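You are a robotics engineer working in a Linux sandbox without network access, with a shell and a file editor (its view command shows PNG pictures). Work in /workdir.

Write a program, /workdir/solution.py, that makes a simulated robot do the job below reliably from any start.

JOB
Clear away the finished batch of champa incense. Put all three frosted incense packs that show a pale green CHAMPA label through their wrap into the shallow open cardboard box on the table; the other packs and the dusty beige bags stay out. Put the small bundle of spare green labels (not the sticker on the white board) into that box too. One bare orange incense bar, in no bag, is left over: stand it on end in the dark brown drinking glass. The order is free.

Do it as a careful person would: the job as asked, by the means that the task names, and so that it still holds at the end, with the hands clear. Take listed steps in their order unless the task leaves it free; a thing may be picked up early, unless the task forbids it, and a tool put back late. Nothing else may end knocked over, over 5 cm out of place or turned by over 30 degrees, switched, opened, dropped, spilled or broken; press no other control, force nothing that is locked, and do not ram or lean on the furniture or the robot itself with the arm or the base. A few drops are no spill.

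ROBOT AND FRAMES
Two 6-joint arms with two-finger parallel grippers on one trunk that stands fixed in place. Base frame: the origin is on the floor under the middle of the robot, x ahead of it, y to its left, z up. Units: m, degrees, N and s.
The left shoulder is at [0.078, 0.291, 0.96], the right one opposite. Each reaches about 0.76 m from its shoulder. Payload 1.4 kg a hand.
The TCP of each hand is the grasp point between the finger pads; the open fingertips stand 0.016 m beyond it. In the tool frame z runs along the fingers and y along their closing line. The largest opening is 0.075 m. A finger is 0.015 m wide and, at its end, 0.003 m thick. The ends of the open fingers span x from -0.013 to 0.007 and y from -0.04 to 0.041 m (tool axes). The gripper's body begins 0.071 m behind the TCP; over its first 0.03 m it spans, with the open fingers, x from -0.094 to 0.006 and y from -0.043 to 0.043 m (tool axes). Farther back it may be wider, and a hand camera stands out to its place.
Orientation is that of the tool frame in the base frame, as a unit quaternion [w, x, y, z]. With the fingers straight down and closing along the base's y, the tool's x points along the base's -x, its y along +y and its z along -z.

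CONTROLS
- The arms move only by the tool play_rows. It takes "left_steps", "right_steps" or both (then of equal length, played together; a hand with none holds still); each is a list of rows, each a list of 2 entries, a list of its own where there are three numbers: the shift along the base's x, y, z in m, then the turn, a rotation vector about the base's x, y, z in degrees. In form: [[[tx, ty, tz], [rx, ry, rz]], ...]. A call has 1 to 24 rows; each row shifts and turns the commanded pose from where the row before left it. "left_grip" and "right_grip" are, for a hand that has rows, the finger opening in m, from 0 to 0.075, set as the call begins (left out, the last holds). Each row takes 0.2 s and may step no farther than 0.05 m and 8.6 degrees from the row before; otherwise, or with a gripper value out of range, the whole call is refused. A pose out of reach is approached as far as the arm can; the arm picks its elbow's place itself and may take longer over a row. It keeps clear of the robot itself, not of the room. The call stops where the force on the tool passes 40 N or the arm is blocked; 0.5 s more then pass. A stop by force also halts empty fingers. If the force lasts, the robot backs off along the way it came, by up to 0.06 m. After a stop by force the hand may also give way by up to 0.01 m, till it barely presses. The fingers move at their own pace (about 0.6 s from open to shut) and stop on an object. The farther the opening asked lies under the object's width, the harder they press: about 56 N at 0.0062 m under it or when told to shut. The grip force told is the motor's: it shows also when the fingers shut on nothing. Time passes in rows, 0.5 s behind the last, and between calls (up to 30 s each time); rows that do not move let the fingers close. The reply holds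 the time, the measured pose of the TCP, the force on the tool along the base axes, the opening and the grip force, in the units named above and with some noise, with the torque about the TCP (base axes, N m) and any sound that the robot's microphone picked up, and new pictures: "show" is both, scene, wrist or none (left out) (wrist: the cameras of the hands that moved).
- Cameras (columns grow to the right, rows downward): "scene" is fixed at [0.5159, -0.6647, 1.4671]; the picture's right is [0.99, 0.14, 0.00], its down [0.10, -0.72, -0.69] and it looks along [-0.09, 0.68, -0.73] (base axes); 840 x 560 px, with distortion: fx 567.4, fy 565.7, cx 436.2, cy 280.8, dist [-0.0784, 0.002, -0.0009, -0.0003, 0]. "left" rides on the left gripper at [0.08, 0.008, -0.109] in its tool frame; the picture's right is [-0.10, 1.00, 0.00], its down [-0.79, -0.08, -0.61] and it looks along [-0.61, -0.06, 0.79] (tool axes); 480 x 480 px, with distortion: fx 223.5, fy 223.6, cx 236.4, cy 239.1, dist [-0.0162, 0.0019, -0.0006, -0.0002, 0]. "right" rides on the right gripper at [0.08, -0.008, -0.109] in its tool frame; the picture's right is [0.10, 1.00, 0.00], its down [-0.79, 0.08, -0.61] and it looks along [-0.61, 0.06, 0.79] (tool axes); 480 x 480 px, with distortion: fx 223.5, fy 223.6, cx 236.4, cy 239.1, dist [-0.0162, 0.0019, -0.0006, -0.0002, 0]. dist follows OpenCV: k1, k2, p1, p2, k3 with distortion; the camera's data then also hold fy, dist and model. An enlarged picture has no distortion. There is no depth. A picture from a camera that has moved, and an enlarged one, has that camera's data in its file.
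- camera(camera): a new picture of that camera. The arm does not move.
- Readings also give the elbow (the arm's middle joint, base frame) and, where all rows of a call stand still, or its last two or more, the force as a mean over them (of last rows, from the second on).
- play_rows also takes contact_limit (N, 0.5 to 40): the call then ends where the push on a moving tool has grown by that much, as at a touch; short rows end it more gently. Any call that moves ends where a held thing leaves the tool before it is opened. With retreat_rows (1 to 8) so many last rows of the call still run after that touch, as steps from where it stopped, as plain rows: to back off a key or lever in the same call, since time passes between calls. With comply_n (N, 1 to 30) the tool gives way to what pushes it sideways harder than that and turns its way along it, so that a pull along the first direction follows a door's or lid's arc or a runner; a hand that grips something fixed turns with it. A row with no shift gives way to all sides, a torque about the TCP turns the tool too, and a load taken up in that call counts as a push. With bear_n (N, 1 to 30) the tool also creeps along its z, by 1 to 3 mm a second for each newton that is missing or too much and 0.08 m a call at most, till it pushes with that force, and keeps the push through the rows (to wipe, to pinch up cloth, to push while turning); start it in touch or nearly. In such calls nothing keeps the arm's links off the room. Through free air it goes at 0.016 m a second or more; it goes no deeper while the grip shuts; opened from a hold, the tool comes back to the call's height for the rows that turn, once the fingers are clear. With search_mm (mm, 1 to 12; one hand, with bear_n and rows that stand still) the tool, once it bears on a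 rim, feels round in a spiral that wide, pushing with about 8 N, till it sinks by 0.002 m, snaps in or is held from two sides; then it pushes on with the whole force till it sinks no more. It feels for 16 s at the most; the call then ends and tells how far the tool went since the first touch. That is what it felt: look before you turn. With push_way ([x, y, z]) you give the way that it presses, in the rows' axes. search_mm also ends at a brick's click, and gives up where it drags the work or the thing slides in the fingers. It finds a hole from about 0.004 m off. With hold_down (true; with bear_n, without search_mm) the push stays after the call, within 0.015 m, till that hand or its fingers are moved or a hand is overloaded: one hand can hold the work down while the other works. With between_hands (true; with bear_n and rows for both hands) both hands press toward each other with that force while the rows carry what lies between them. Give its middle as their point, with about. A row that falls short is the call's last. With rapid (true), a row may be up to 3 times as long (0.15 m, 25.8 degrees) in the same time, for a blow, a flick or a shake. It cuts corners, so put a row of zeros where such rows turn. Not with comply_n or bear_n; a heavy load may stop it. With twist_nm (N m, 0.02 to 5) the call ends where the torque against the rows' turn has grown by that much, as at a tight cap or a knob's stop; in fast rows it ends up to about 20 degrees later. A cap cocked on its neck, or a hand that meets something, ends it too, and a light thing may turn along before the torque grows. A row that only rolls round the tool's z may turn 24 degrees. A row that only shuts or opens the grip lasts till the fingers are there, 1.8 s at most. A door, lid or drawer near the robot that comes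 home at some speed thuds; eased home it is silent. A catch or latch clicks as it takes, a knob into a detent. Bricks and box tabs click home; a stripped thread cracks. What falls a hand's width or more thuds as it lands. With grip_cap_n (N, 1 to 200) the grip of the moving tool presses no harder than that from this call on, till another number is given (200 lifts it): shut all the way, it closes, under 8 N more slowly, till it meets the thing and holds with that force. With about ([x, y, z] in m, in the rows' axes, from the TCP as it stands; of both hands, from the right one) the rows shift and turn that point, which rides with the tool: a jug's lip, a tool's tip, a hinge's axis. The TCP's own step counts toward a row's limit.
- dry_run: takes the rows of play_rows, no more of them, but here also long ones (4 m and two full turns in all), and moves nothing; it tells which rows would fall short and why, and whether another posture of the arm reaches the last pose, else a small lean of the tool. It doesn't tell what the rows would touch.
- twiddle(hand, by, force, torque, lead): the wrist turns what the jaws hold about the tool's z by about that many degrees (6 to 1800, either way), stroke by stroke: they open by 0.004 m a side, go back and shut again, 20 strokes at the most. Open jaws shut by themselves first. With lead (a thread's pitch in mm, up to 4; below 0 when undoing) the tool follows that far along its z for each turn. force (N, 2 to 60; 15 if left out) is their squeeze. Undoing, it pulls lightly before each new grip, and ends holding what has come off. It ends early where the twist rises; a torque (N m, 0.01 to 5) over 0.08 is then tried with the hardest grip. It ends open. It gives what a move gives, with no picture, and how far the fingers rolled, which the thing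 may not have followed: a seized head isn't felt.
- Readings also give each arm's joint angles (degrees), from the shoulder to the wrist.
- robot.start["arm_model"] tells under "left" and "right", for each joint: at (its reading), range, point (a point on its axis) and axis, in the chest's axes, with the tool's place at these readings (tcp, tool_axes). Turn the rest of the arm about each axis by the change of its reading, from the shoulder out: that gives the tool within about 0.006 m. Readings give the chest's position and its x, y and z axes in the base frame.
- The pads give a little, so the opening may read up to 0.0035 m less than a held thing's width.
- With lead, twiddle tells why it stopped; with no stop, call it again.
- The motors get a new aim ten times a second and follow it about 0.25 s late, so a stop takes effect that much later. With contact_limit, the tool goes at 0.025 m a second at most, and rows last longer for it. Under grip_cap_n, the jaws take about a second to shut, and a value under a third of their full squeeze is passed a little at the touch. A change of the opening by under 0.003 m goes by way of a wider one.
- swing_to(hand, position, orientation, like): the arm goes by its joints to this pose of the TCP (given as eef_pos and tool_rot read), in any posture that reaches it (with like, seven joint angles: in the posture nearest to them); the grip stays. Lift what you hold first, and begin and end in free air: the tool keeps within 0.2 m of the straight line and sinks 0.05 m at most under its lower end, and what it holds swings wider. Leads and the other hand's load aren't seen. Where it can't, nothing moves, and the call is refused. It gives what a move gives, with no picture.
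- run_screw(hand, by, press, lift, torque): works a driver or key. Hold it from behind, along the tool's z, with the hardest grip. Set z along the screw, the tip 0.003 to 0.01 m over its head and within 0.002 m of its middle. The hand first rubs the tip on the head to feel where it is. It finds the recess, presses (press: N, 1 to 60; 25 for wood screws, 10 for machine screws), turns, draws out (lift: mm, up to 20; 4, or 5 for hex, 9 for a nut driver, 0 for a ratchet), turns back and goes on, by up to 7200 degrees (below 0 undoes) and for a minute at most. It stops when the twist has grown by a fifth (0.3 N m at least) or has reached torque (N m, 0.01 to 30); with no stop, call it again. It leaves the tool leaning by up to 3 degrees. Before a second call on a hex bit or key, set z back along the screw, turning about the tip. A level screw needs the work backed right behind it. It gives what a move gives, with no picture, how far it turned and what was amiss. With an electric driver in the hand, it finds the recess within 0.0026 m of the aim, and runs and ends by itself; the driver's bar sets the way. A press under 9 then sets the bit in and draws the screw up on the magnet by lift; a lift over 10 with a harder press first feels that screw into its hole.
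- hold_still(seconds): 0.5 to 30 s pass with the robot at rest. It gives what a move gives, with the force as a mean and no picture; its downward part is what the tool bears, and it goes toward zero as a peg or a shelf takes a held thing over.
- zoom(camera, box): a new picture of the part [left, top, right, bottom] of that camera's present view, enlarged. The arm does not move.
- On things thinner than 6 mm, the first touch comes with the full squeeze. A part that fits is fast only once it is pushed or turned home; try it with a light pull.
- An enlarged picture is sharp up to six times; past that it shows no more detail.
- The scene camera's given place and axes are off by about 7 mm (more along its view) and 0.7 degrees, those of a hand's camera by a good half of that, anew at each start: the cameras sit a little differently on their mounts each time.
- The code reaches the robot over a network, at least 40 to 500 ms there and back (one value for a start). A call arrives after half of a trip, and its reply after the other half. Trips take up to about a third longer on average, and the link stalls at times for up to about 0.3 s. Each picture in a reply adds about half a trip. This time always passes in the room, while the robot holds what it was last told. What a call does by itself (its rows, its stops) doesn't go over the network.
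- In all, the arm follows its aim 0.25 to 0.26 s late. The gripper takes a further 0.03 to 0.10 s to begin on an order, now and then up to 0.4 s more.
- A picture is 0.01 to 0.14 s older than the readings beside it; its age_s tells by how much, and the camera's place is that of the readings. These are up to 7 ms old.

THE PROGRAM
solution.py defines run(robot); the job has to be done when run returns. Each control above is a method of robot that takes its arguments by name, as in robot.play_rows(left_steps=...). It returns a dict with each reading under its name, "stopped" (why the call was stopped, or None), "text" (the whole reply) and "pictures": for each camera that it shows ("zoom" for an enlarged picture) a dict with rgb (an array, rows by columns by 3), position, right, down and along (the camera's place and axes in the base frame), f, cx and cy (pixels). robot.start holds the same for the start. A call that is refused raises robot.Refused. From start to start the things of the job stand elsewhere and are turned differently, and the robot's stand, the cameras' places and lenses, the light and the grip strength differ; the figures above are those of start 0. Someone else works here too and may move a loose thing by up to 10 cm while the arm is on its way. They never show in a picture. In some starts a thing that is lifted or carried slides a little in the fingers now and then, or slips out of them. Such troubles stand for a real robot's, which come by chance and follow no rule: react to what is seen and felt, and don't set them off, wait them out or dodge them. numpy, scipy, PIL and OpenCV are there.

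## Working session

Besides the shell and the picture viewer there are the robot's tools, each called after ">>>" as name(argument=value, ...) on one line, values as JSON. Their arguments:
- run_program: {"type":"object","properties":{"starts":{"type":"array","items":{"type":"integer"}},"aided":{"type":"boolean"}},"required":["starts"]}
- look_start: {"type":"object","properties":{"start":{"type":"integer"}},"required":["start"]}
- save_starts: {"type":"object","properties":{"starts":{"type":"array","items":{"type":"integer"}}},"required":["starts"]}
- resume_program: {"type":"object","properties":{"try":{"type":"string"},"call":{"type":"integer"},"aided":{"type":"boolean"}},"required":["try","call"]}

Start 0 reads:
clock: 0.0
left_eef_pos: [0.2994, 0.1495, 1.0114]
left_tool_rot: [0.003, 0.001, 1.0, -0.001]
left_force: [-0.5, 0.1, -0.1]
left_wrist_torque: [0.01, -0.03, 0.02]
left_grip_width: 0.075
left_grasp_force: 0.0
left_joint angles: [28.1, 10.7, 0.0, 85.6, 83.2, 90.1, 28.0]
left_elbow: [0.1218, 0.2673, 1.219]
right_eef_pos: [0.2576, -0.0919, 1.0106]
right_tool_rot: [0.002, 0.006, 1.0, 0.006]
right_force: [0.1, 0.5, 0.4]
right_wrist_torque: [-0.01, -0.04, 0.01]
right_grip_width: 0.0751
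right_grasp_force: 0.0
right_joint angles: [40.5, 10.0, 0.0, 86.7, 82.8, 89.6, 41.1]
right_elbow: [0.112, -0.2577, 1.2191]
chest position: [-0.0002, 0.0, 0.96]
chest axes: [[1.0, 0.0, 0.0], [0.0, 1.0, 0.0], [0.0, 0.0, 1.0]]
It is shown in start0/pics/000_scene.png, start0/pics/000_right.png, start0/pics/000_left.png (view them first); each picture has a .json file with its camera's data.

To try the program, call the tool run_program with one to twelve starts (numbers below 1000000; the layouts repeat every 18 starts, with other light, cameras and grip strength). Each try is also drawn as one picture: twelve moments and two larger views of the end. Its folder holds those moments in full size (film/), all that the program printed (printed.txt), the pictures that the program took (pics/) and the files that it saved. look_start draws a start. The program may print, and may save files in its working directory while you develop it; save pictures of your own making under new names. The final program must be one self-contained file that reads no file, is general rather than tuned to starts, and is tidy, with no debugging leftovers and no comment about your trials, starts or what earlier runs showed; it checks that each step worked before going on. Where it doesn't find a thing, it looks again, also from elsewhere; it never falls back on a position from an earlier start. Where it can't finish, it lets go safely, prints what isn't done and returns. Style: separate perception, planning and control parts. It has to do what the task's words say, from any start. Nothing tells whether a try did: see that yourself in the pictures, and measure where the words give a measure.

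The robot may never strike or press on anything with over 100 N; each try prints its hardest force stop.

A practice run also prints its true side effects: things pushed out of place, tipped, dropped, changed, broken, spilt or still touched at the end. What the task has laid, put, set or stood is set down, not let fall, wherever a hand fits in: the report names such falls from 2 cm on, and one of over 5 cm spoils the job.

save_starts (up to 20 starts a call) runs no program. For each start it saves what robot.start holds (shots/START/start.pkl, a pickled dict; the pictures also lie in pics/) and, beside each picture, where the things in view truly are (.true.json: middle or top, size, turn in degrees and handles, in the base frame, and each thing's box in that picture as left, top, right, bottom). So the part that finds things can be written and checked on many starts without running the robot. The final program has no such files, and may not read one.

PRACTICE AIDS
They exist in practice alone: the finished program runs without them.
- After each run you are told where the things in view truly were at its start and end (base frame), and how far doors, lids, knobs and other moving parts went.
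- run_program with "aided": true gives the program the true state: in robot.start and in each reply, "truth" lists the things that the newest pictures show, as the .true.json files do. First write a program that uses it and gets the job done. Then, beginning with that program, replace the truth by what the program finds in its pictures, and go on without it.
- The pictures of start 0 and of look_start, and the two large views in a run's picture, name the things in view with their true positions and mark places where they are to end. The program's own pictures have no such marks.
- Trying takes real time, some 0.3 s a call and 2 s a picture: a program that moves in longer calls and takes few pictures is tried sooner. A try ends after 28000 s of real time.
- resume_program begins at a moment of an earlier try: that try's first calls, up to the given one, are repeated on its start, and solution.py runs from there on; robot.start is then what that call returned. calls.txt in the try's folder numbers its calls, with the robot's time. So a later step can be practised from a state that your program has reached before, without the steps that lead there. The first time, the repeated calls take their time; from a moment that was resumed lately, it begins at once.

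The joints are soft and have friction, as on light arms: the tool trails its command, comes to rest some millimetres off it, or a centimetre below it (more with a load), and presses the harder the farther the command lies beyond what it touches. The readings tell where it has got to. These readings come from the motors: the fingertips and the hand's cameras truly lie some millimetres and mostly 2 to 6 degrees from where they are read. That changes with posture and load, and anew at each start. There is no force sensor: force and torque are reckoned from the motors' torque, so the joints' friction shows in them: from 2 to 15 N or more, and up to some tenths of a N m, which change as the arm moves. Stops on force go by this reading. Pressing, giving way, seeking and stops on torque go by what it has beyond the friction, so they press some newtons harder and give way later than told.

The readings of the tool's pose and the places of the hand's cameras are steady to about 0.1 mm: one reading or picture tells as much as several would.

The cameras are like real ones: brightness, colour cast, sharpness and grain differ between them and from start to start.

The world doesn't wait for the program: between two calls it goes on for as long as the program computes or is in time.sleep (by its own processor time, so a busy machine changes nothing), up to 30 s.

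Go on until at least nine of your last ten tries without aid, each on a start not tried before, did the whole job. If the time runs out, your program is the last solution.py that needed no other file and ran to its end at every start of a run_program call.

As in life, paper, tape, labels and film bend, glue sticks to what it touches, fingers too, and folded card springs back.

```bash
cd /workdir; ls -laR . | head -50; cat start0/pics/*.json; nproc; free -g; python3 -c "import cv2, scipy, numpy; print(cv2.__version__, scipy.__version__, numpy.__version__)"; pip list 2>/dev/null
```

```text
.:
total 16
drwxr-xr-x  4 agent agent 4096 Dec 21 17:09 .
drwxr-xr-x 22 root  root  4096 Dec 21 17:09 ..
drwxr-xr-x  2 agent agent 4096 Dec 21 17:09 pics
drwxr-xr-x  3 agent agent 4096 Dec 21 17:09 start0

./pics:
total 8
drwxr-xr-x 2 agent agent 4096 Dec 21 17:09 .
drwxr-xr-x 4 agent agent 4096 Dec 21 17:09 ..

./start0:
total 12
drwxr-xr-x 3 agent agent 4096 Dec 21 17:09 .
drwxr-xr-x 4 agent agent 4096 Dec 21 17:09 ..
drwxr-xr-x 2 agent agent 4096 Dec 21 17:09 pics

./start0/pics:
total 1176
drwxr-xr-x 2 agent agent   4096 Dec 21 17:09 .
drwxr-xr-x 3 agent agent   4096 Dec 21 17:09 ..
-rw-r--r-- 1 agent agent    275 Jan  1  1970 000_left.json
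-rw-r--r-- 1 agent agent 310487 Jan  1  1970 000_left.png
-rw-r--r-- 1 agent agent    278 Jan  1  1970 000_right.json
-rw-r--r-- 1 agent agent 294205 Jan  1  1970 000_right.png
-rw-r--r-- 1 agent agent    276 Jan  1  1970 000_scene.json
-rw-r--r-- 1 agent agent 576125 Jan  1  1970 000_scene.png
{"position": [0.2194, 0.1584, 1.1198], "right": [0.0994, 0.9951, 0.0], "down": [0.783, -0.0782, 0.6172], "along": [0.6141, -0.0614, -0.7868], "f": 223.5, "cx": 236.4, "cy": 239.1, "fy": 223.6, "dist": [-0.0162, 0.0019, -0.0006, -0.0002, 0], "model": "radial", "age_s": 0.048}{"position": [0.1777, -0.1011, 1.1201], "right": [-0.0855, 0.9962, 0.0126], "down": [0.7868, 0.0598, 0.6143], "along": [0.6112, 0.0624, -0.789], "f": 223.5, "cx": 236.4, "cy": 239.1, "fy": 223.6, "dist": [-0.0162, 0.0019, -0.0006, -0.0002, 0], "model": "radial", "age_s": 0.041}{"position": [0.5159, -0.6647, 1.4671], "right": [0.9906, 0.137, 0.0], "down": [0.0997, -0.7214, -0.6853], "along": [-0.0939, 0.6788, -0.7283], "f": 567.4, "cx": 436.2, "cy": 280.8, "fy": 565.7, "dist": [-0.0784, 0.002, -0.0009, -0.0003, 0], "model": "radial", "age_s": 0.039}2
               total        used        free      shared  buff/cache   available
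Mem:               3           0           3           0           0           3
Swap:              0           0           0
4.12.0 1.16.1 2.3.5
```

View /workdir/start0/pics/000_scene.png

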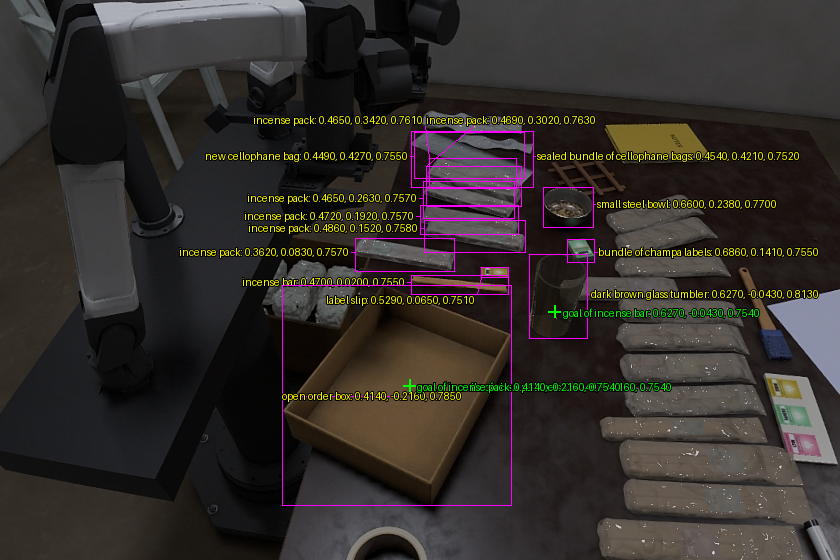

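View /workdir/start0/pics/000_right.png

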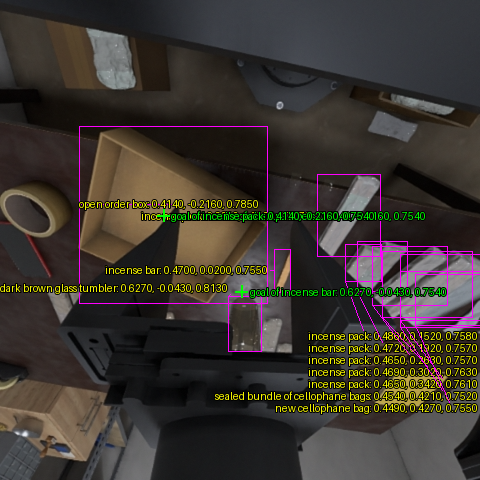

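View /workdir/start0/pics/000_left.png

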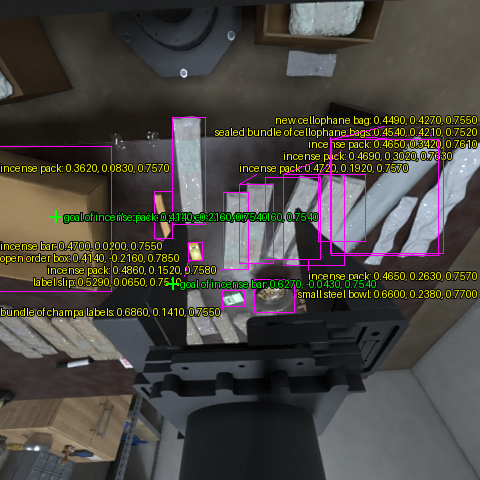

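>>> save_starts(starts=[0,1,2,3,4,5,6,7,8,9,10,11,12,13,14,15,16,17])

```text
shots/0: start.pkl, pics/000_scene.true.json, pics/000_right.true.json, pics/000_left.true.json
shots/1: start.pkl, pics/000_scene.true.json, pics/000_right.true.json, pics/000_left.true.json
shots/2: start.pkl, pics/000_scene.true.json, pics/000_right.true.json, pics/000_left.true.json
shots/3: start.pkl, pics/000_scene.true.json, pics/000_right.true.json, pics/000_left.true.json
shots/4: start.pkl, pics/000_scene.true.json, pics/000_right.true.json, pics/000_left.true.json
shots/5: start.pkl, pics/000_scene.true.json, pics/000_right.true.json, pics/000_left.true.json
shots/6: start.pkl, pics/000_scene.true.json, pics/000_right.true.json, pics/000_left.true.json
shots/7: start.pkl, pics/000_scene.true.json, pics/000_right.true.json, pics/000_left.true.json
shots/8: start.pkl, pics/000_scene.true.json, pics/000_right.true.json, pics/000_left.true.json
shots/9: start.pkl, pics/000_scene.true.json, pics/000_right.true.json, pics/000_left.true.json
shots/10: start.pkl, pics/000_scene.true.json, pics/000_right.true.json, pics/000_left.true.json
shots/11: start.pkl, pics/000_scene.true.json, pics/000_right.true.json, pics/000_left.true.json
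shots/12: start.pkl, pics/000_scene.true.json, pics/000_right.true.json, pics/000_left.true.json
shots/13: start.pkl, pics/000_scene.true.json, pics/000_right.true.json, pics/000_left.true.json
shots/14: start.pkl, pics/000_scene.true.json, pics/000_right.true.json, pics/000_left.true.json
shots/15: start.pkl, pics/000_scene.true.json, pics/000_right.true.json, pics/000_left.true.json
shots/16: start.pkl, pics/000_scene.true.json, pics/000_right.true.json, pics/000_left.true.json
shots/17: start.pkl, pics/000_scene.true.json, pics/000_right.true.json, pics/000_left.true.json
```

```bash
cd /workdir; ls -R shots/0; cat shots/0/pics/000_scene.true.json; python3 -c "
import pickle
d=pickle.load(open('shots/0/start.pkl','rb'))
for k,v in d.items():
    if k!='pictures': print(k,':',v)
print({k:{a:(b if a!='rgb' else b.shape) for a,b in v.items()} for k,v in d['pictures'].items()})
"
```

```text
shots/0:
pics
start.pkl

shots/0/pics:
000_left.json
000_left.png
000_left.true.json
000_right.json
000_right.png
000_right.true.json
000_scene.json
000_scene.png
000_scene.true.json
{"time_s": 0.0, "things": [{"name": "incense bar", "centre": [0.47, 0.02, 0.755], "size": [0.014, 0.17, 0.011], "yaw": -90.0, "tilt": 0, "foot_top_z": [0.75, 0.761], "box": [411, 275, 508, 294]}, {"name": "tumbler", "top": [0.627, -0.043, 0.754], "size": [0.045, 0.045], "yaw": -157.0}, {"name": "incense pack", "centre": [0.362, 0.083, 0.757], "size": [0.036, 0.179, 0.013], "yaw": 84.0, "tilt": 0, "foot_top_z": [0.75, 0.763], "box": [355, 238, 454, 271]}, {"name": "order box", "top": [0.414, -0.216, 0.754], "size": [0.206, 0.246], "yaw": -19.0}, {"name": "incense pack", "centre": [0.486, 0.152, 0.758], "size": [0.034, 0.186, 0.016], "yaw": -97.0, "tilt": 0, "foot_top_z": [0.75, 0.766], "box": [424, 220,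 525, 252]}, {"name": "bundle of champa labels", "centre": [0.686, 0.141, 0.755], "size": [0.034, 0.048, 0.011], "yaw": 19.0, "tilt": 0, "foot_top_z": [0.75, 0.761], "box": [567, 239, 594, 262]}, {"name": "incense pack", "centre": [0.472, 0.192, 0.757], "size": [0.042, 0.184, 0.013], "yaw": -97.0, "tilt": 0, "foot_top_z": [0.75, 0.763], "box": [420, 205, 518, 234]}, {"name": "open order box", "centre": [0.414, -0.216, 0.785], "size": [0.22, 0.26, 0.07], "yaw": -19.0, "tilt": 0, "foot_top_z": [0.75, 0.82], "box": [282, 285, 511, 505]}, {"name": "incense pack", "centre": [0.465, 0.263, 0.757], "size": [0.036, 0.184, 0.013], "yaw": -107.0, "tilt": 0, "foot_top_z": [0.75, 0.763], "box": [423, 181, 514, 218]}, {"name": "incense pack", "centre": [0.469, 0.302, 0.763], "size": [0.029, 0.202, 0.025], "yaw": -106.0, "tilt": 0, "foot_top_z": [0.75, 0.775], "box": [426, 166, 521, 206]}, {"name": "incense pack", "centre": [0.465, 0.342, 0.761], "size": [0.042, 0.182, 0.016], "yaw": -106.0, "tilt": 4, "foot_top_z": [0.75, 0.772], "box": [429, 158, 516, 188]}, {"name": "label slip", "centre": [0.529, 0.065, 0.751], "corners": [[0.554, 0.057, 0.751], [0.552, 0.078, 0.751], [0.505, 0.074, 0.751], [0.506, 0.053, 0.751]], "top_z": 0.751, "box": [481, 267, 508, 277]}, {"name": "sealed bundle of cellophane bags", "centre": [0.454, 0.421, 0.752], "corners": [[0.597, 0.387, 0.753], [0.344, 0.518, 0.753], [0.311, 0.456, 0.753], [0.564, 0.325, 0.752]], "top_z": 0.753, "box": [411, 131, 533, 187]}, {"name": "new cellophane bag", "centre": [0.449, 0.427, 0.755], "corners": [[0.578, 0.403, 0.755], [0.343, 0.513, 0.755], [0.315, 0.454, 0.755], [0.55, 0.344, 0.755]], "top_z": 0.756, "box": [414, 132, 524, 178]}, {"name": "dark brown glass tumbler", "centre": [0.627, -0.043, 0.813], "size": [0.076, 0.074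, 0.125], "yaw": -157.0, "tilt": 0, "foot_top_z": [0.75, 0.875], "box": [529, 254, 587, 338]}, {"name": "small steel bowl", "centre": [0.66, 0.238, 0.77], "size": [0.095, 0.093, 0.041], "yaw": -90.0, "tilt": 0, "foot_top_z": [0.75, 0.791], "box": [543, 187, 593, 227]}]}stopped : None
text : clock: 0.0
left_eef_pos: [0.2994, 0.1495, 1.0114]
left_tool_rot: [0.003, 0.001, 1.0, -0.001]
left_force: [-0.5, 0.1, -0.1]
left_wrist_torque: [0.01, -0.03, 0.02]
left_grip_width: 0.075
left_grasp_force: 0.0
left_joint angles: [28.1, 10.7, 0.0, 85.6, 83.2, 90.1, 28.0]
left_elbow: [0.1218, 0.2673, 1.219]
right_eef_pos: [0.2576, -0.0919, 1.0106]
right_tool_rot: [0.002, 0.006, 1.0, 0.006]
right_force: [0.1, 0.5, 0.4]
right_wrist_torque: [-0.01, -0.04, 0.01]
right_grip_width: 0.0751
right_grasp_force: 0.0
right_joint angles: [40.5, 10.0, 0.0, 86.7, 82.8, 89.6, 41.1]
right_elbow: [0.112, -0.2577, 1.2191]
chest position: [-0.0002, 0.0, 0.96]
chest axes: [[1.0, 0.0, 0.0], [0.0, 1.0, 0.0], [0.0, 0.0, 1.0]]
clock : 0.0
left_eef_pos : [0.2994, 0.1495, 1.0114]
left_tool_rot : [0.003, 0.001, 1.0, -0.001]
left_force : [-0.5, 0.1, -0.1]
left_wrist_torque : [0.01, -0.03, 0.02]
left_grip_width : 0.075
left_grasp_force : 0.0
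left_joint angles : [28.1, 10.7, 0.0, 85.6, 83.2, 90.1, 28.0]
left_elbow : [0.1218, 0.2673, 1.219]
right_eef_pos : [0.2576, -0.0919, 1.0106]
right_tool_rot : [0.002, 0.006, 1.0, 0.006]
right_force : [0.1, 0.5, 0.4]
right_wrist_torque : [-0.01, -0.04, 0.01]
right_grip_width : 0.0751
right_grasp_force : 0.0
right_joint angles : [40.5, 10.0, 0.0, 86.7, 82.8, 89.6, 41.1]
right_elbow : [0.112, -0.2577, 1.2191]
chest position : [-0.0002, 0.0, 0.96]
chest axes : [[1.0, 0.0, 0.0], [0.0, 1.0, 0.0], [0.0, 0.0, 1.0]]
arm_model : {'left': {'at': [28.05, 10.71, 0.0, 85.63, 83.24, 90.1, 27.97], 'range': [[-148.0, 173.0], [-88.0, 118.0], [0.0, 0.0], [2.0, 175.0], [-88.0, 88.0], [2.0, 178.0], [-118.0, 118.0]], 'point': [[0.06, 0.3, -0.0409], [0.0776, 0.2906, 0.0], [0.0776, 0.2906, 0.0], [0.1209, 0.2675, 0.2594], [0.3417, 0.1499, 0.292], [0.377, 0.1311, 0.2183], [0.3424, 0.1496, 0.1827]], 'axis': [[0.0, 0.0, -1.0], [0.4703, 0.8825, 0.0], [0.0, 0.0, 0.0], [0.4703, 0.8825, 0.0], [0.4703, 0.8825, 0.0], [0.8825, -0.4703, 0.0073], [-0.0072, 0.002, 1.0]], 'slides': [False, False, False, False, False, False, False], 'tcp': [0.2994, 0.1494, 0.0514], 'tool_axes': [[-1.0, 0.0014, -0.0072], [0.0015, 1.0, -0.002], [0.0072, -0.002, -1.0]]}, 'right': {'at': [40.47, 10.0, 0.0, 86.67, 82.78, 89.61, 41.15], 'range': [[-148.0, 173.0], [-88.0, 118.0], [0.0, 0.0], [2.0, 175.0], [-88.0, 88.0], [2.0, 178.0], [-118.0, 118.0]], 'point': [[0.06, -0.3, -0.0409], [0.0752, -0.287, 0.0], [0.0752, -0.287, 0.0], [0.1101, -0.2572, 0.26], [0.3005, -0.0948, 0.2911], [0.3311, -0.0687, 0.2175], [0.3011, -0.0939, 0.1818]], 'axis': [[0.0, 0.0, 1.0], [-0.6491, 0.7607, 0.0], [0.0, 0.0, 0.0], [-0.6491, 0.7607, 0.0], [-0.6491, 0.7607, 0.0], [-0.7607, -0.6491, -0.0096], [0.0028, 0.0114, -0.9999]], 'slides': [False, False, False,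 False, False, False, False], 'tcp': [0.2575, -0.0919, 0.0507], 'tool_axes': [[-0.9999, 0.0117, -0.0027], [0.0117, 0.9999, 0.0115], [0.0028, 0.0114, -0.9999]]}}
{'scene': {'position': array([ 0.5159, -0.6647,  1.4671]), 'right': array([0.9906, 0.137 , 0.    ]), 'down': array([ 0.0997, -0.7214, -0.6853]), 'along': array([-0.0939,  0.6788, -0.7283]), 'f': 567.4, 'cx': 436.2, 'cy': 280.8, 'fy': 565.7, 'dist': array([-0.0784,  0.002 , -0.0009, -0.0003,  0.    ]), 'model': 'radial', 'age_s': 0.039, 'rgb': (560, 840, 3)}, 'right': {'position': array([ 0.1777, -0.1011,  1.1201]), 'right': array([-0.0855,  0.9962,  0.0126]), 'down': array([0.7868, 0.0598, 0.6143]), 'along': array([ 0.6112,  0.0624, -0.789 ]), 'f': 223.5, 'cx': 236.4, 'cy': 239.1, 'fy': 223.6, 'dist': array([-0.0162,  0.0019, -0.0006, -0.0002,  0.    ]), 'model': 'radial', 'age_s': 0.041, 'rgb': (480, 480, 3)}, 'left': {'position': array([0.2194, 0.1584, 1.1198]), 'right': array([0.0994, 0.9951, 0.    ]), 'down': array([ 0.783 , -0.0782,  0.6172]), 'along': array([ 0.6141, -0.0614, -0.7868]), 'f': 223.5, 'cx': 236.4, 'cy': 239.1, 'fy': 223.6, 'dist': array([-0.0162,  0.0019, -0.0006, -0.0002,  0.    ]), 'model': 'radial', 'age_s': 0.048, 'rgb': (480, 480, 3)}}
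```

View /workdir/shots/0/pics/000_scene.png

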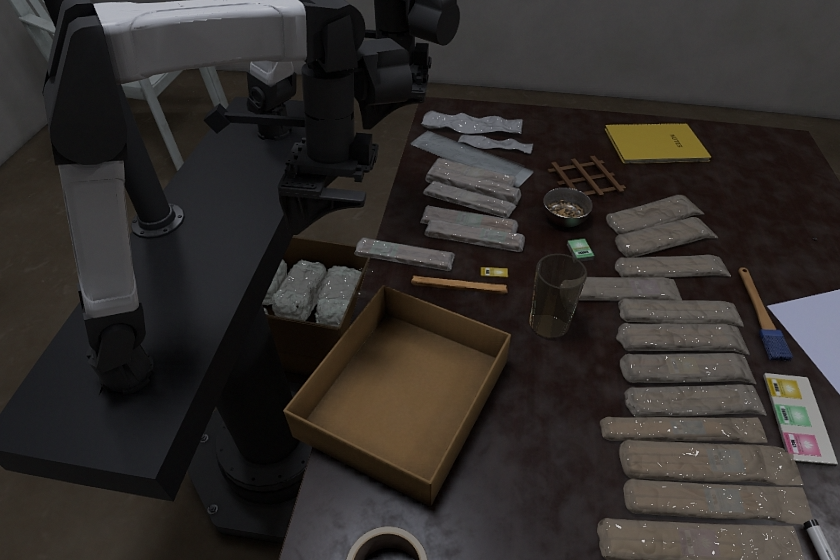

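```bash
cd /workdir; mkdir -p dev; cat > dev/mont.py <<'E'
import cv2, numpy as np, sys
def mont(ims, cols, scale=1.0):
    ims=[cv2.resize(i,None,fx=scale,fy=scale,interpolation=cv2.INTER_AREA if scale<1 else cv2.INTER_CUBIC) for i in ims]
    h=max(i.shape[0] for i in ims); w=max(i.shape[1] for i in ims)
    rows=(len(ims)+cols-1)//cols
    out=np.zeros((rows*h,cols*w,3),np.uint8)
    for k,i in enumerate(ims):
        if i.ndim==2: i=cv2.cvtColor(i,cv2.COLOR_GRAY2BGR)
        out[k//cols*h:k//cols*h+i.shape[0],k%cols*w:k%cols*w+i.shape[1]]=i
    return out
E
python3 -c "
import sys; sys.path.insert(0,'dev')
from mont import *
for j in range(3):
    ims=[]
    for s in range(j*6,j*6+6):
        i=cv2.imread(f'shots/{s}/pics/000_scene.png'); cv2.putText(i,str(s),(10,30),0,1,(0,255,255),2); ims.append(i)
    cv2.imwrite(f'pics/m{j}.png',mont(ims,2,0.9))
"
python3 -c "
import json
for s in range(18):
    d=json.load(open(f'shots/{s}/pics/000_scene.true.json'))
    c=json.load(open(f'shots/{s}/pics/000_scene.json'))
    print('--',s,c['position'],c['along'],c['f'])
    for t in d['things']:
        if 'centre' in t and 'size' in t and t['name']!='small steel bowl': print('  ',t['name'][:14],t['centre'],t['size'],t['yaw'],t['tilt'])
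" | head -120
```

```text
-- 0 [0.5159, -0.6647, 1.4671] [-0.0939, 0.6788, -0.7283] 567.4
   incense bar [0.47, 0.02, 0.755] [0.014, 0.17, 0.011] -90.0 0
   incense pack [0.362, 0.083, 0.757] [0.036, 0.179, 0.013] 84.0 0
   incense pack [0.486, 0.152, 0.758] [0.034, 0.186, 0.016] -97.0 0
   bundle of cham [0.686, 0.141, 0.755] [0.034, 0.048, 0.011] 19.0 0
   incense pack [0.472, 0.192, 0.757] [0.042, 0.184, 0.013] -97.0 0
   open order box [0.414, -0.216, 0.785] [0.22, 0.26, 0.07] -19.0 0
   incense pack [0.465, 0.263, 0.757] [0.036, 0.184, 0.013] -107.0 0
   incense pack [0.469, 0.302, 0.763] [0.029, 0.202, 0.025] -106.0 0
   incense pack [0.465, 0.342, 0.761] [0.042, 0.182, 0.016] -106.0 4
   dark brown gla [0.627, -0.043, 0.813] [0.076, 0.074, 0.125] -157.0 0
-- 1 [0.709, 0.7689, 1.6284] [-0.304, -0.6478, -0.6986] 725.7
   incense bar [0.382, 0.004, 0.755] [0.014, 0.17, 0.011] 78.0 0
   incense pack [0.428, 0.115, 0.757] [0.036, 0.179, 0.013] -96.0 0
   incense pack [0.436, 0.152, 0.758] [0.034, 0.186, 0.016] -97.0 0
   bundle of cham [0.624, 0.135, 0.755] [0.034, 0.048, 0.011] 121.0 0
   incense pack [0.422, 0.192, 0.757] [0.042, 0.184, 0.013] -97.0 0
   open order box [0.38, -0.164, 0.785] [0.22, 0.26, 0.07] 97.0 0
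   incense pack [0.415, 0.263, 0.757] [0.036, 0.184, 0.013] -107.0 0
   incense pack [0.419, 0.302, 0.763] [0.029, 0.202, 0.025] -106.0 0
   incense pack [0.415, 0.342, 0.761] [0.042, 0.182, 0.016] -106.0 4
   dark brown gla [0.61, -0.081, 0.813] [0.076, 0.074, 0.125] 108.0 0
-- 2 [0.8406, 0.0406, 1.5491] [-0.5632, -0.041, -0.8253] 602.8
   incense bar [0.376, 0.066, 0.755] [0.014, 0.17, 0.011] 102.0 0
   incense pack [0.333, 0.128, 0.757] [0.036, 0.179, 0.013] 91.0 0
   incense pack [0.436, 0.201, 0.758] [0.034, 0.186, 0.016] -97.0 0
   bundle of cham [0.598, 0.204, 0.755] [0.034, 0.048, 0.011] 106.0 0
   incense pack [0.422, 0.242, 0.757] [0.042, 0.184, 0.013] -97.0 0
   open order box [0.357, -0.158, 0.785] [0.22, 0.26, 0.07] 166.0 0
   tape strip [0.25, 0.085, 0.75] [0.016, 0.024, 0.0] -90.0 0
   incense pack [0.415, 0.313, 0.757] [0.036, 0.184, 0.013] -107.0 0
   incense pack [0.419, 0.352, 0.763] [0.029, 0.202, 0.025] -106.0 0
   incense pack [0.415, 0.392, 0.761] [0.042, 0.182, 0.016] -106.0 4
   dark brown gla [0.562, -0.054, 0.813] [0.076, 0.074, 0.125] 102.0 0
   packing tape r [0.387, -0.421, 0.774] [0.095, 0.094, 0.048] -90.0 0
-- 3 [0.9235, 0.4135, 1.3955] [-0.5854, -0.4375, -0.6826] 657.5
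   incense bar [0.503, 0.063, 0.755] [0.014, 0.17, 0.011] -85.0 0
   incense pack [0.478, 0.165, 0.757] [0.036, 0.179, 0.013] -96.0 0
   incense pack [0.486, 0.201, 0.758] [0.034, 0.186, 0.016] -97.0 0
   bundle of cham [0.655, 0.187, 0.755] [0.034, 0.048, 0.011] -20.0 0
   incense pack [0.472, 0.242, 0.757] [0.042, 0.184, 0.013] -97.0 0
   open order box [0.402, -0.206, 0.785] [0.22, 0.26, 0.07] 89.0 0
   tape strip [0.3, 0.085, 0.75] [0.016, 0.024, 0.0] -90.0 0
   tape strip [0.3, 0.029, 0.75] [0.016, 0.024, 0.0] -84.0 0
   incense pack [0.465, 0.313, 0.757] [0.036, 0.184, 0.013] -107.0 0
   incense pack [0.469, 0.352, 0.763] [0.029, 0.202, 0.025] -106.0 0
   incense pack [0.465, 0.392, 0.761] [0.042, 0.182, 0.016] -106.0 4
   packing tape r [0.437, -0.421, 0.774] [0.095, 0.094, 0.048] -90.0 0
-- 4 [0.7258, 0.4257, 1.4504] [-0.4487, -0.4203, -0.7887] 684.9
   incense bar [0.34, 0.086, 0.755] [0.014, 0.17, 0.011] 92.0 0
   incense pack [0.378, 0.165, 0.757] [0.036, 0.179, 0.013] -96.0 0
   incense pack [0.386, 0.201, 0.758] [0.034, 0.186, 0.016] -97.0 0
   bundle of cham [0.592, 0.182, 0.755] [0.034, 0.048, 0.011] 80.0 0
   incense pack [0.372, 0.242, 0.757] [0.042, 0.184, 0.013] -97.0 0
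   open order box [0.356, -0.154, 0.785] [0.22, 0.26, 0.07] 175.0 0
   tape strip [0.2, 0.085, 0.75] [0.016, 0.024, 0.0] -90.0 0
   tape strip [0.2, 0.029, 0.75] [0.016, 0.024, 0.0] -84.0 0
   incense pack [0.365, 0.313, 0.757] [0.036, 0.184, 0.013] -107.0 0
   incense pack [0.369, 0.352, 0.763] [0.029, 0.202, 0.025] -106.0 0
   dark brown gla [0.546, -0.064, 0.813] [0.076, 0.074, 0.125] 3.0 0
   incense pack [0.365, 0.392, 0.761] [0.042, 0.182, 0.016] -106.0 4
-- 5 [1.0821, -0.2179, 1.3697] [-0.7354, 0.2644, -0.6239] 686.6
   incense bar [0.47, 0.02, 0.755] [0.014, 0.17, 0.011] -90.0 0
   incense pack [0.478, 0.115, 0.757] [0.036, 0.179, 0.013] -96.0 0
   incense pack [0.486, 0.151, 0.758] [0.034, 0.186, 0.016] -97.0 0
   bundle of cham [0.691, 0.136, 0.755] [0.034, 0.048, 0.011] -24.0 0
   incense pack [0.472, 0.192, 0.757] [0.042, 0.184, 0.013] -97.0 0
   tape strip [0.3, 0.035, 0.75] [0.016, 0.024, 0.0] -90.0 0
   open order box [0.47, -0.169, 0.785] [0.22, 0.26, 0.07] 9.0 0
   incense pack [0.465, 0.263, 0.757] [0.036, 0.184, 0.013] -107.0 0
   incense pack [0.469, 0.302, 0.763] [0.029, 0.202, 0.025] -106.0 0
   incense pack [0.465, 0.342, 0.761] [0.042, 0.182, 0.016] -106.0 4
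   packing tape r [0.437, -0.471, 0.774] [0.095, 0.094, 0.048] -90.0 0
   dark brown gla [0.656, -0.073, 0.813] [0.076, 0.074, 0.125] -81.0 0
-- 6 [0.9774, -0.3755, 1.3755] [-0.6148, 0.4725, -0.6315] 674.5
   incense bar [0.444, 0.031, 0.755] [0.014, 0.17, 0.011] -88.0 0
   incense pack [0.428, 0.115, 0.757] [0.036, 0.179, 0.013] -96.0 0
   incense pack [0.436, 0.151, 0.758] [0.034, 0.186, 0.016] -97.0 0
   bundle of cham [0.663, 0.123, 0.755] [0.034, 0.048, 0.011] 109.0 0
   incense pack [0.422, 0.192, 0.757] [0.042, 0.184, 0.013] -97.0 0
   open order box [0.378, -0.183, 0.785] [0.22, 0.26, 0.07] 94.0 0
   tape strip [0.25, 0.035, 0.75] [0.016, 0.024, 0.0] -90.0 0
   tape strip [0.25, -0.021, 0.75] [0.016, 0.024, 0.0] -84.0 0
   incense pack [0.415, 0.263, 0.757] [0.036, 0.184, 0.013] -107.0 0
   incense pack [0.419, 0.302, 0.763] [0.029, 0.202, 0.025] -106.0 0
   incense pack [0.415, 0.342, 0.761] [0.042, 0.182, 0.016] -106.0 4
   dark brown gla [0.629, -0.105, 0.813] [0.076, 0.074, 0.125] -87.0 0
-- 7 [0.9757, 0.1903, 1.8711] [-0.4841, -0.2076, -0.85] 725.7
   incense bar [0.304, 0.036, 0.755] [0.014, 0.17, 0.011] 2.0 0
   incense pack [0.428, 0.115, 0.757] [0.036, 0.179, 0.013] -96.0 0
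   incense pack [0.436, 0.151, 0.758] [0.034, 0.186, 0.016] -97.0 0
   bundle of cham [0.613, 0.139, 0.755] [0.034, 0.048, 0.011] 158.0 0
   incense pack [0.422, 0.192, 0.757] [0.042, 0.184, 0.013] -97.0 0
   open order box [0.392, -0.246, 0.785] [0.22, 0.26, 0.07] 19.0 0
   tape strip [0.25, 0.035, 0.75] [0.016, 0.024, 0.0] -90.0 0
   tape strip [0.25, -0.021, 0.75] [0.016, 0.024, 0.0] -84.0 0
   incense pack [0.415, 0.263, 0.757] [0.036, 0.184, 0.013] -107.0 0
   incense pack [0.419, 0.302, 0.763] [0.029, 0.202, 0.025] -106.0 0
   incense pack [0.415, 0.342, 0.761] [0.042, 0.182, 0.016] -106.0 4
   dark brown gla [0.631, -0.11, 0.813] [0.076, 0.074, 0.125] 118.0 0
-- 8 [0.9867, 0.3508, 1.3798] [-0.6045, -0.375, -0.7029] 665.2
   incense bar [0.417, 0.062, 0.755] [0.014, 0.17, 0.011] 122.0 0
   incense pack [0.478, 0.165, 0.757] [0.036, 0.179, 0.013] -96.0 0
   incense pack [0.486, 0.202, 0.758] [0.034, 0.186, 0.016] -97.0 0
   bundle of cham [0.691, 0.198, 0.755] [0.034, 0.048, 0.011] -100.0 0
   incense pack [0.472, 0.242, 0.757] [0.042, 0.184, 0.013] -97.0 0
   tape strip [0.3, 0.085, 0.75] [0.016, 0.024, 0.0] -90.0 0
   tape strip [0.3, 0.029, 0.75] [0.016, 0.024, 0.0] -84.0 0
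   open order box [0.421, -0.167, 0.785] [0.22, 0.26, 0.07] -109.0 0
   incense pack [0.465, 0.313, 0.757] [0.036, 0.184, 0.013] -107.0 0
   incense pack [0.469, 0.352, 0.763] [0.029, 0.202, 0.025] -106.0 0
   incense pack [0.465, 0.392, 0.761] [0.042, 0.182, 0.016] -106.0 4
   dark brown gla [0.638, 0.019, 0.813] [0.076, 0.074, 0.125] -179.0 0
   packing tape r [0.437, -0.421, 0.774] [0.095, 0.094, 0.048] -90.0 0
-- 9 [0.9142, -0.1499, 1.5396] [-0.6154, 0.1288, -0.7777] 620.4
   incense bar [0.42, 0.02, 0.755] [0.014, 0.17, 0.011] -90.0 0
   incense pack [0.335, 0.074, 0.757] [0.036, 0.179, 0.013] -85.0 0
   incense pack [0.436, 0.151, 0.758] [0.034, 0.186, 0.016] -97.0 0
   bundle of cham [0.589, 0.148, 0.755] [0.034, 0.048, 0.011] 16.0 0
   incense pack [0.422, 0.192, 0.757] [0.042, 0.184, 0.013] -97.0 0Exception ignored on flushing sys.stdout:
BrokenPipeError: [Errno 32] Broken pipe
```

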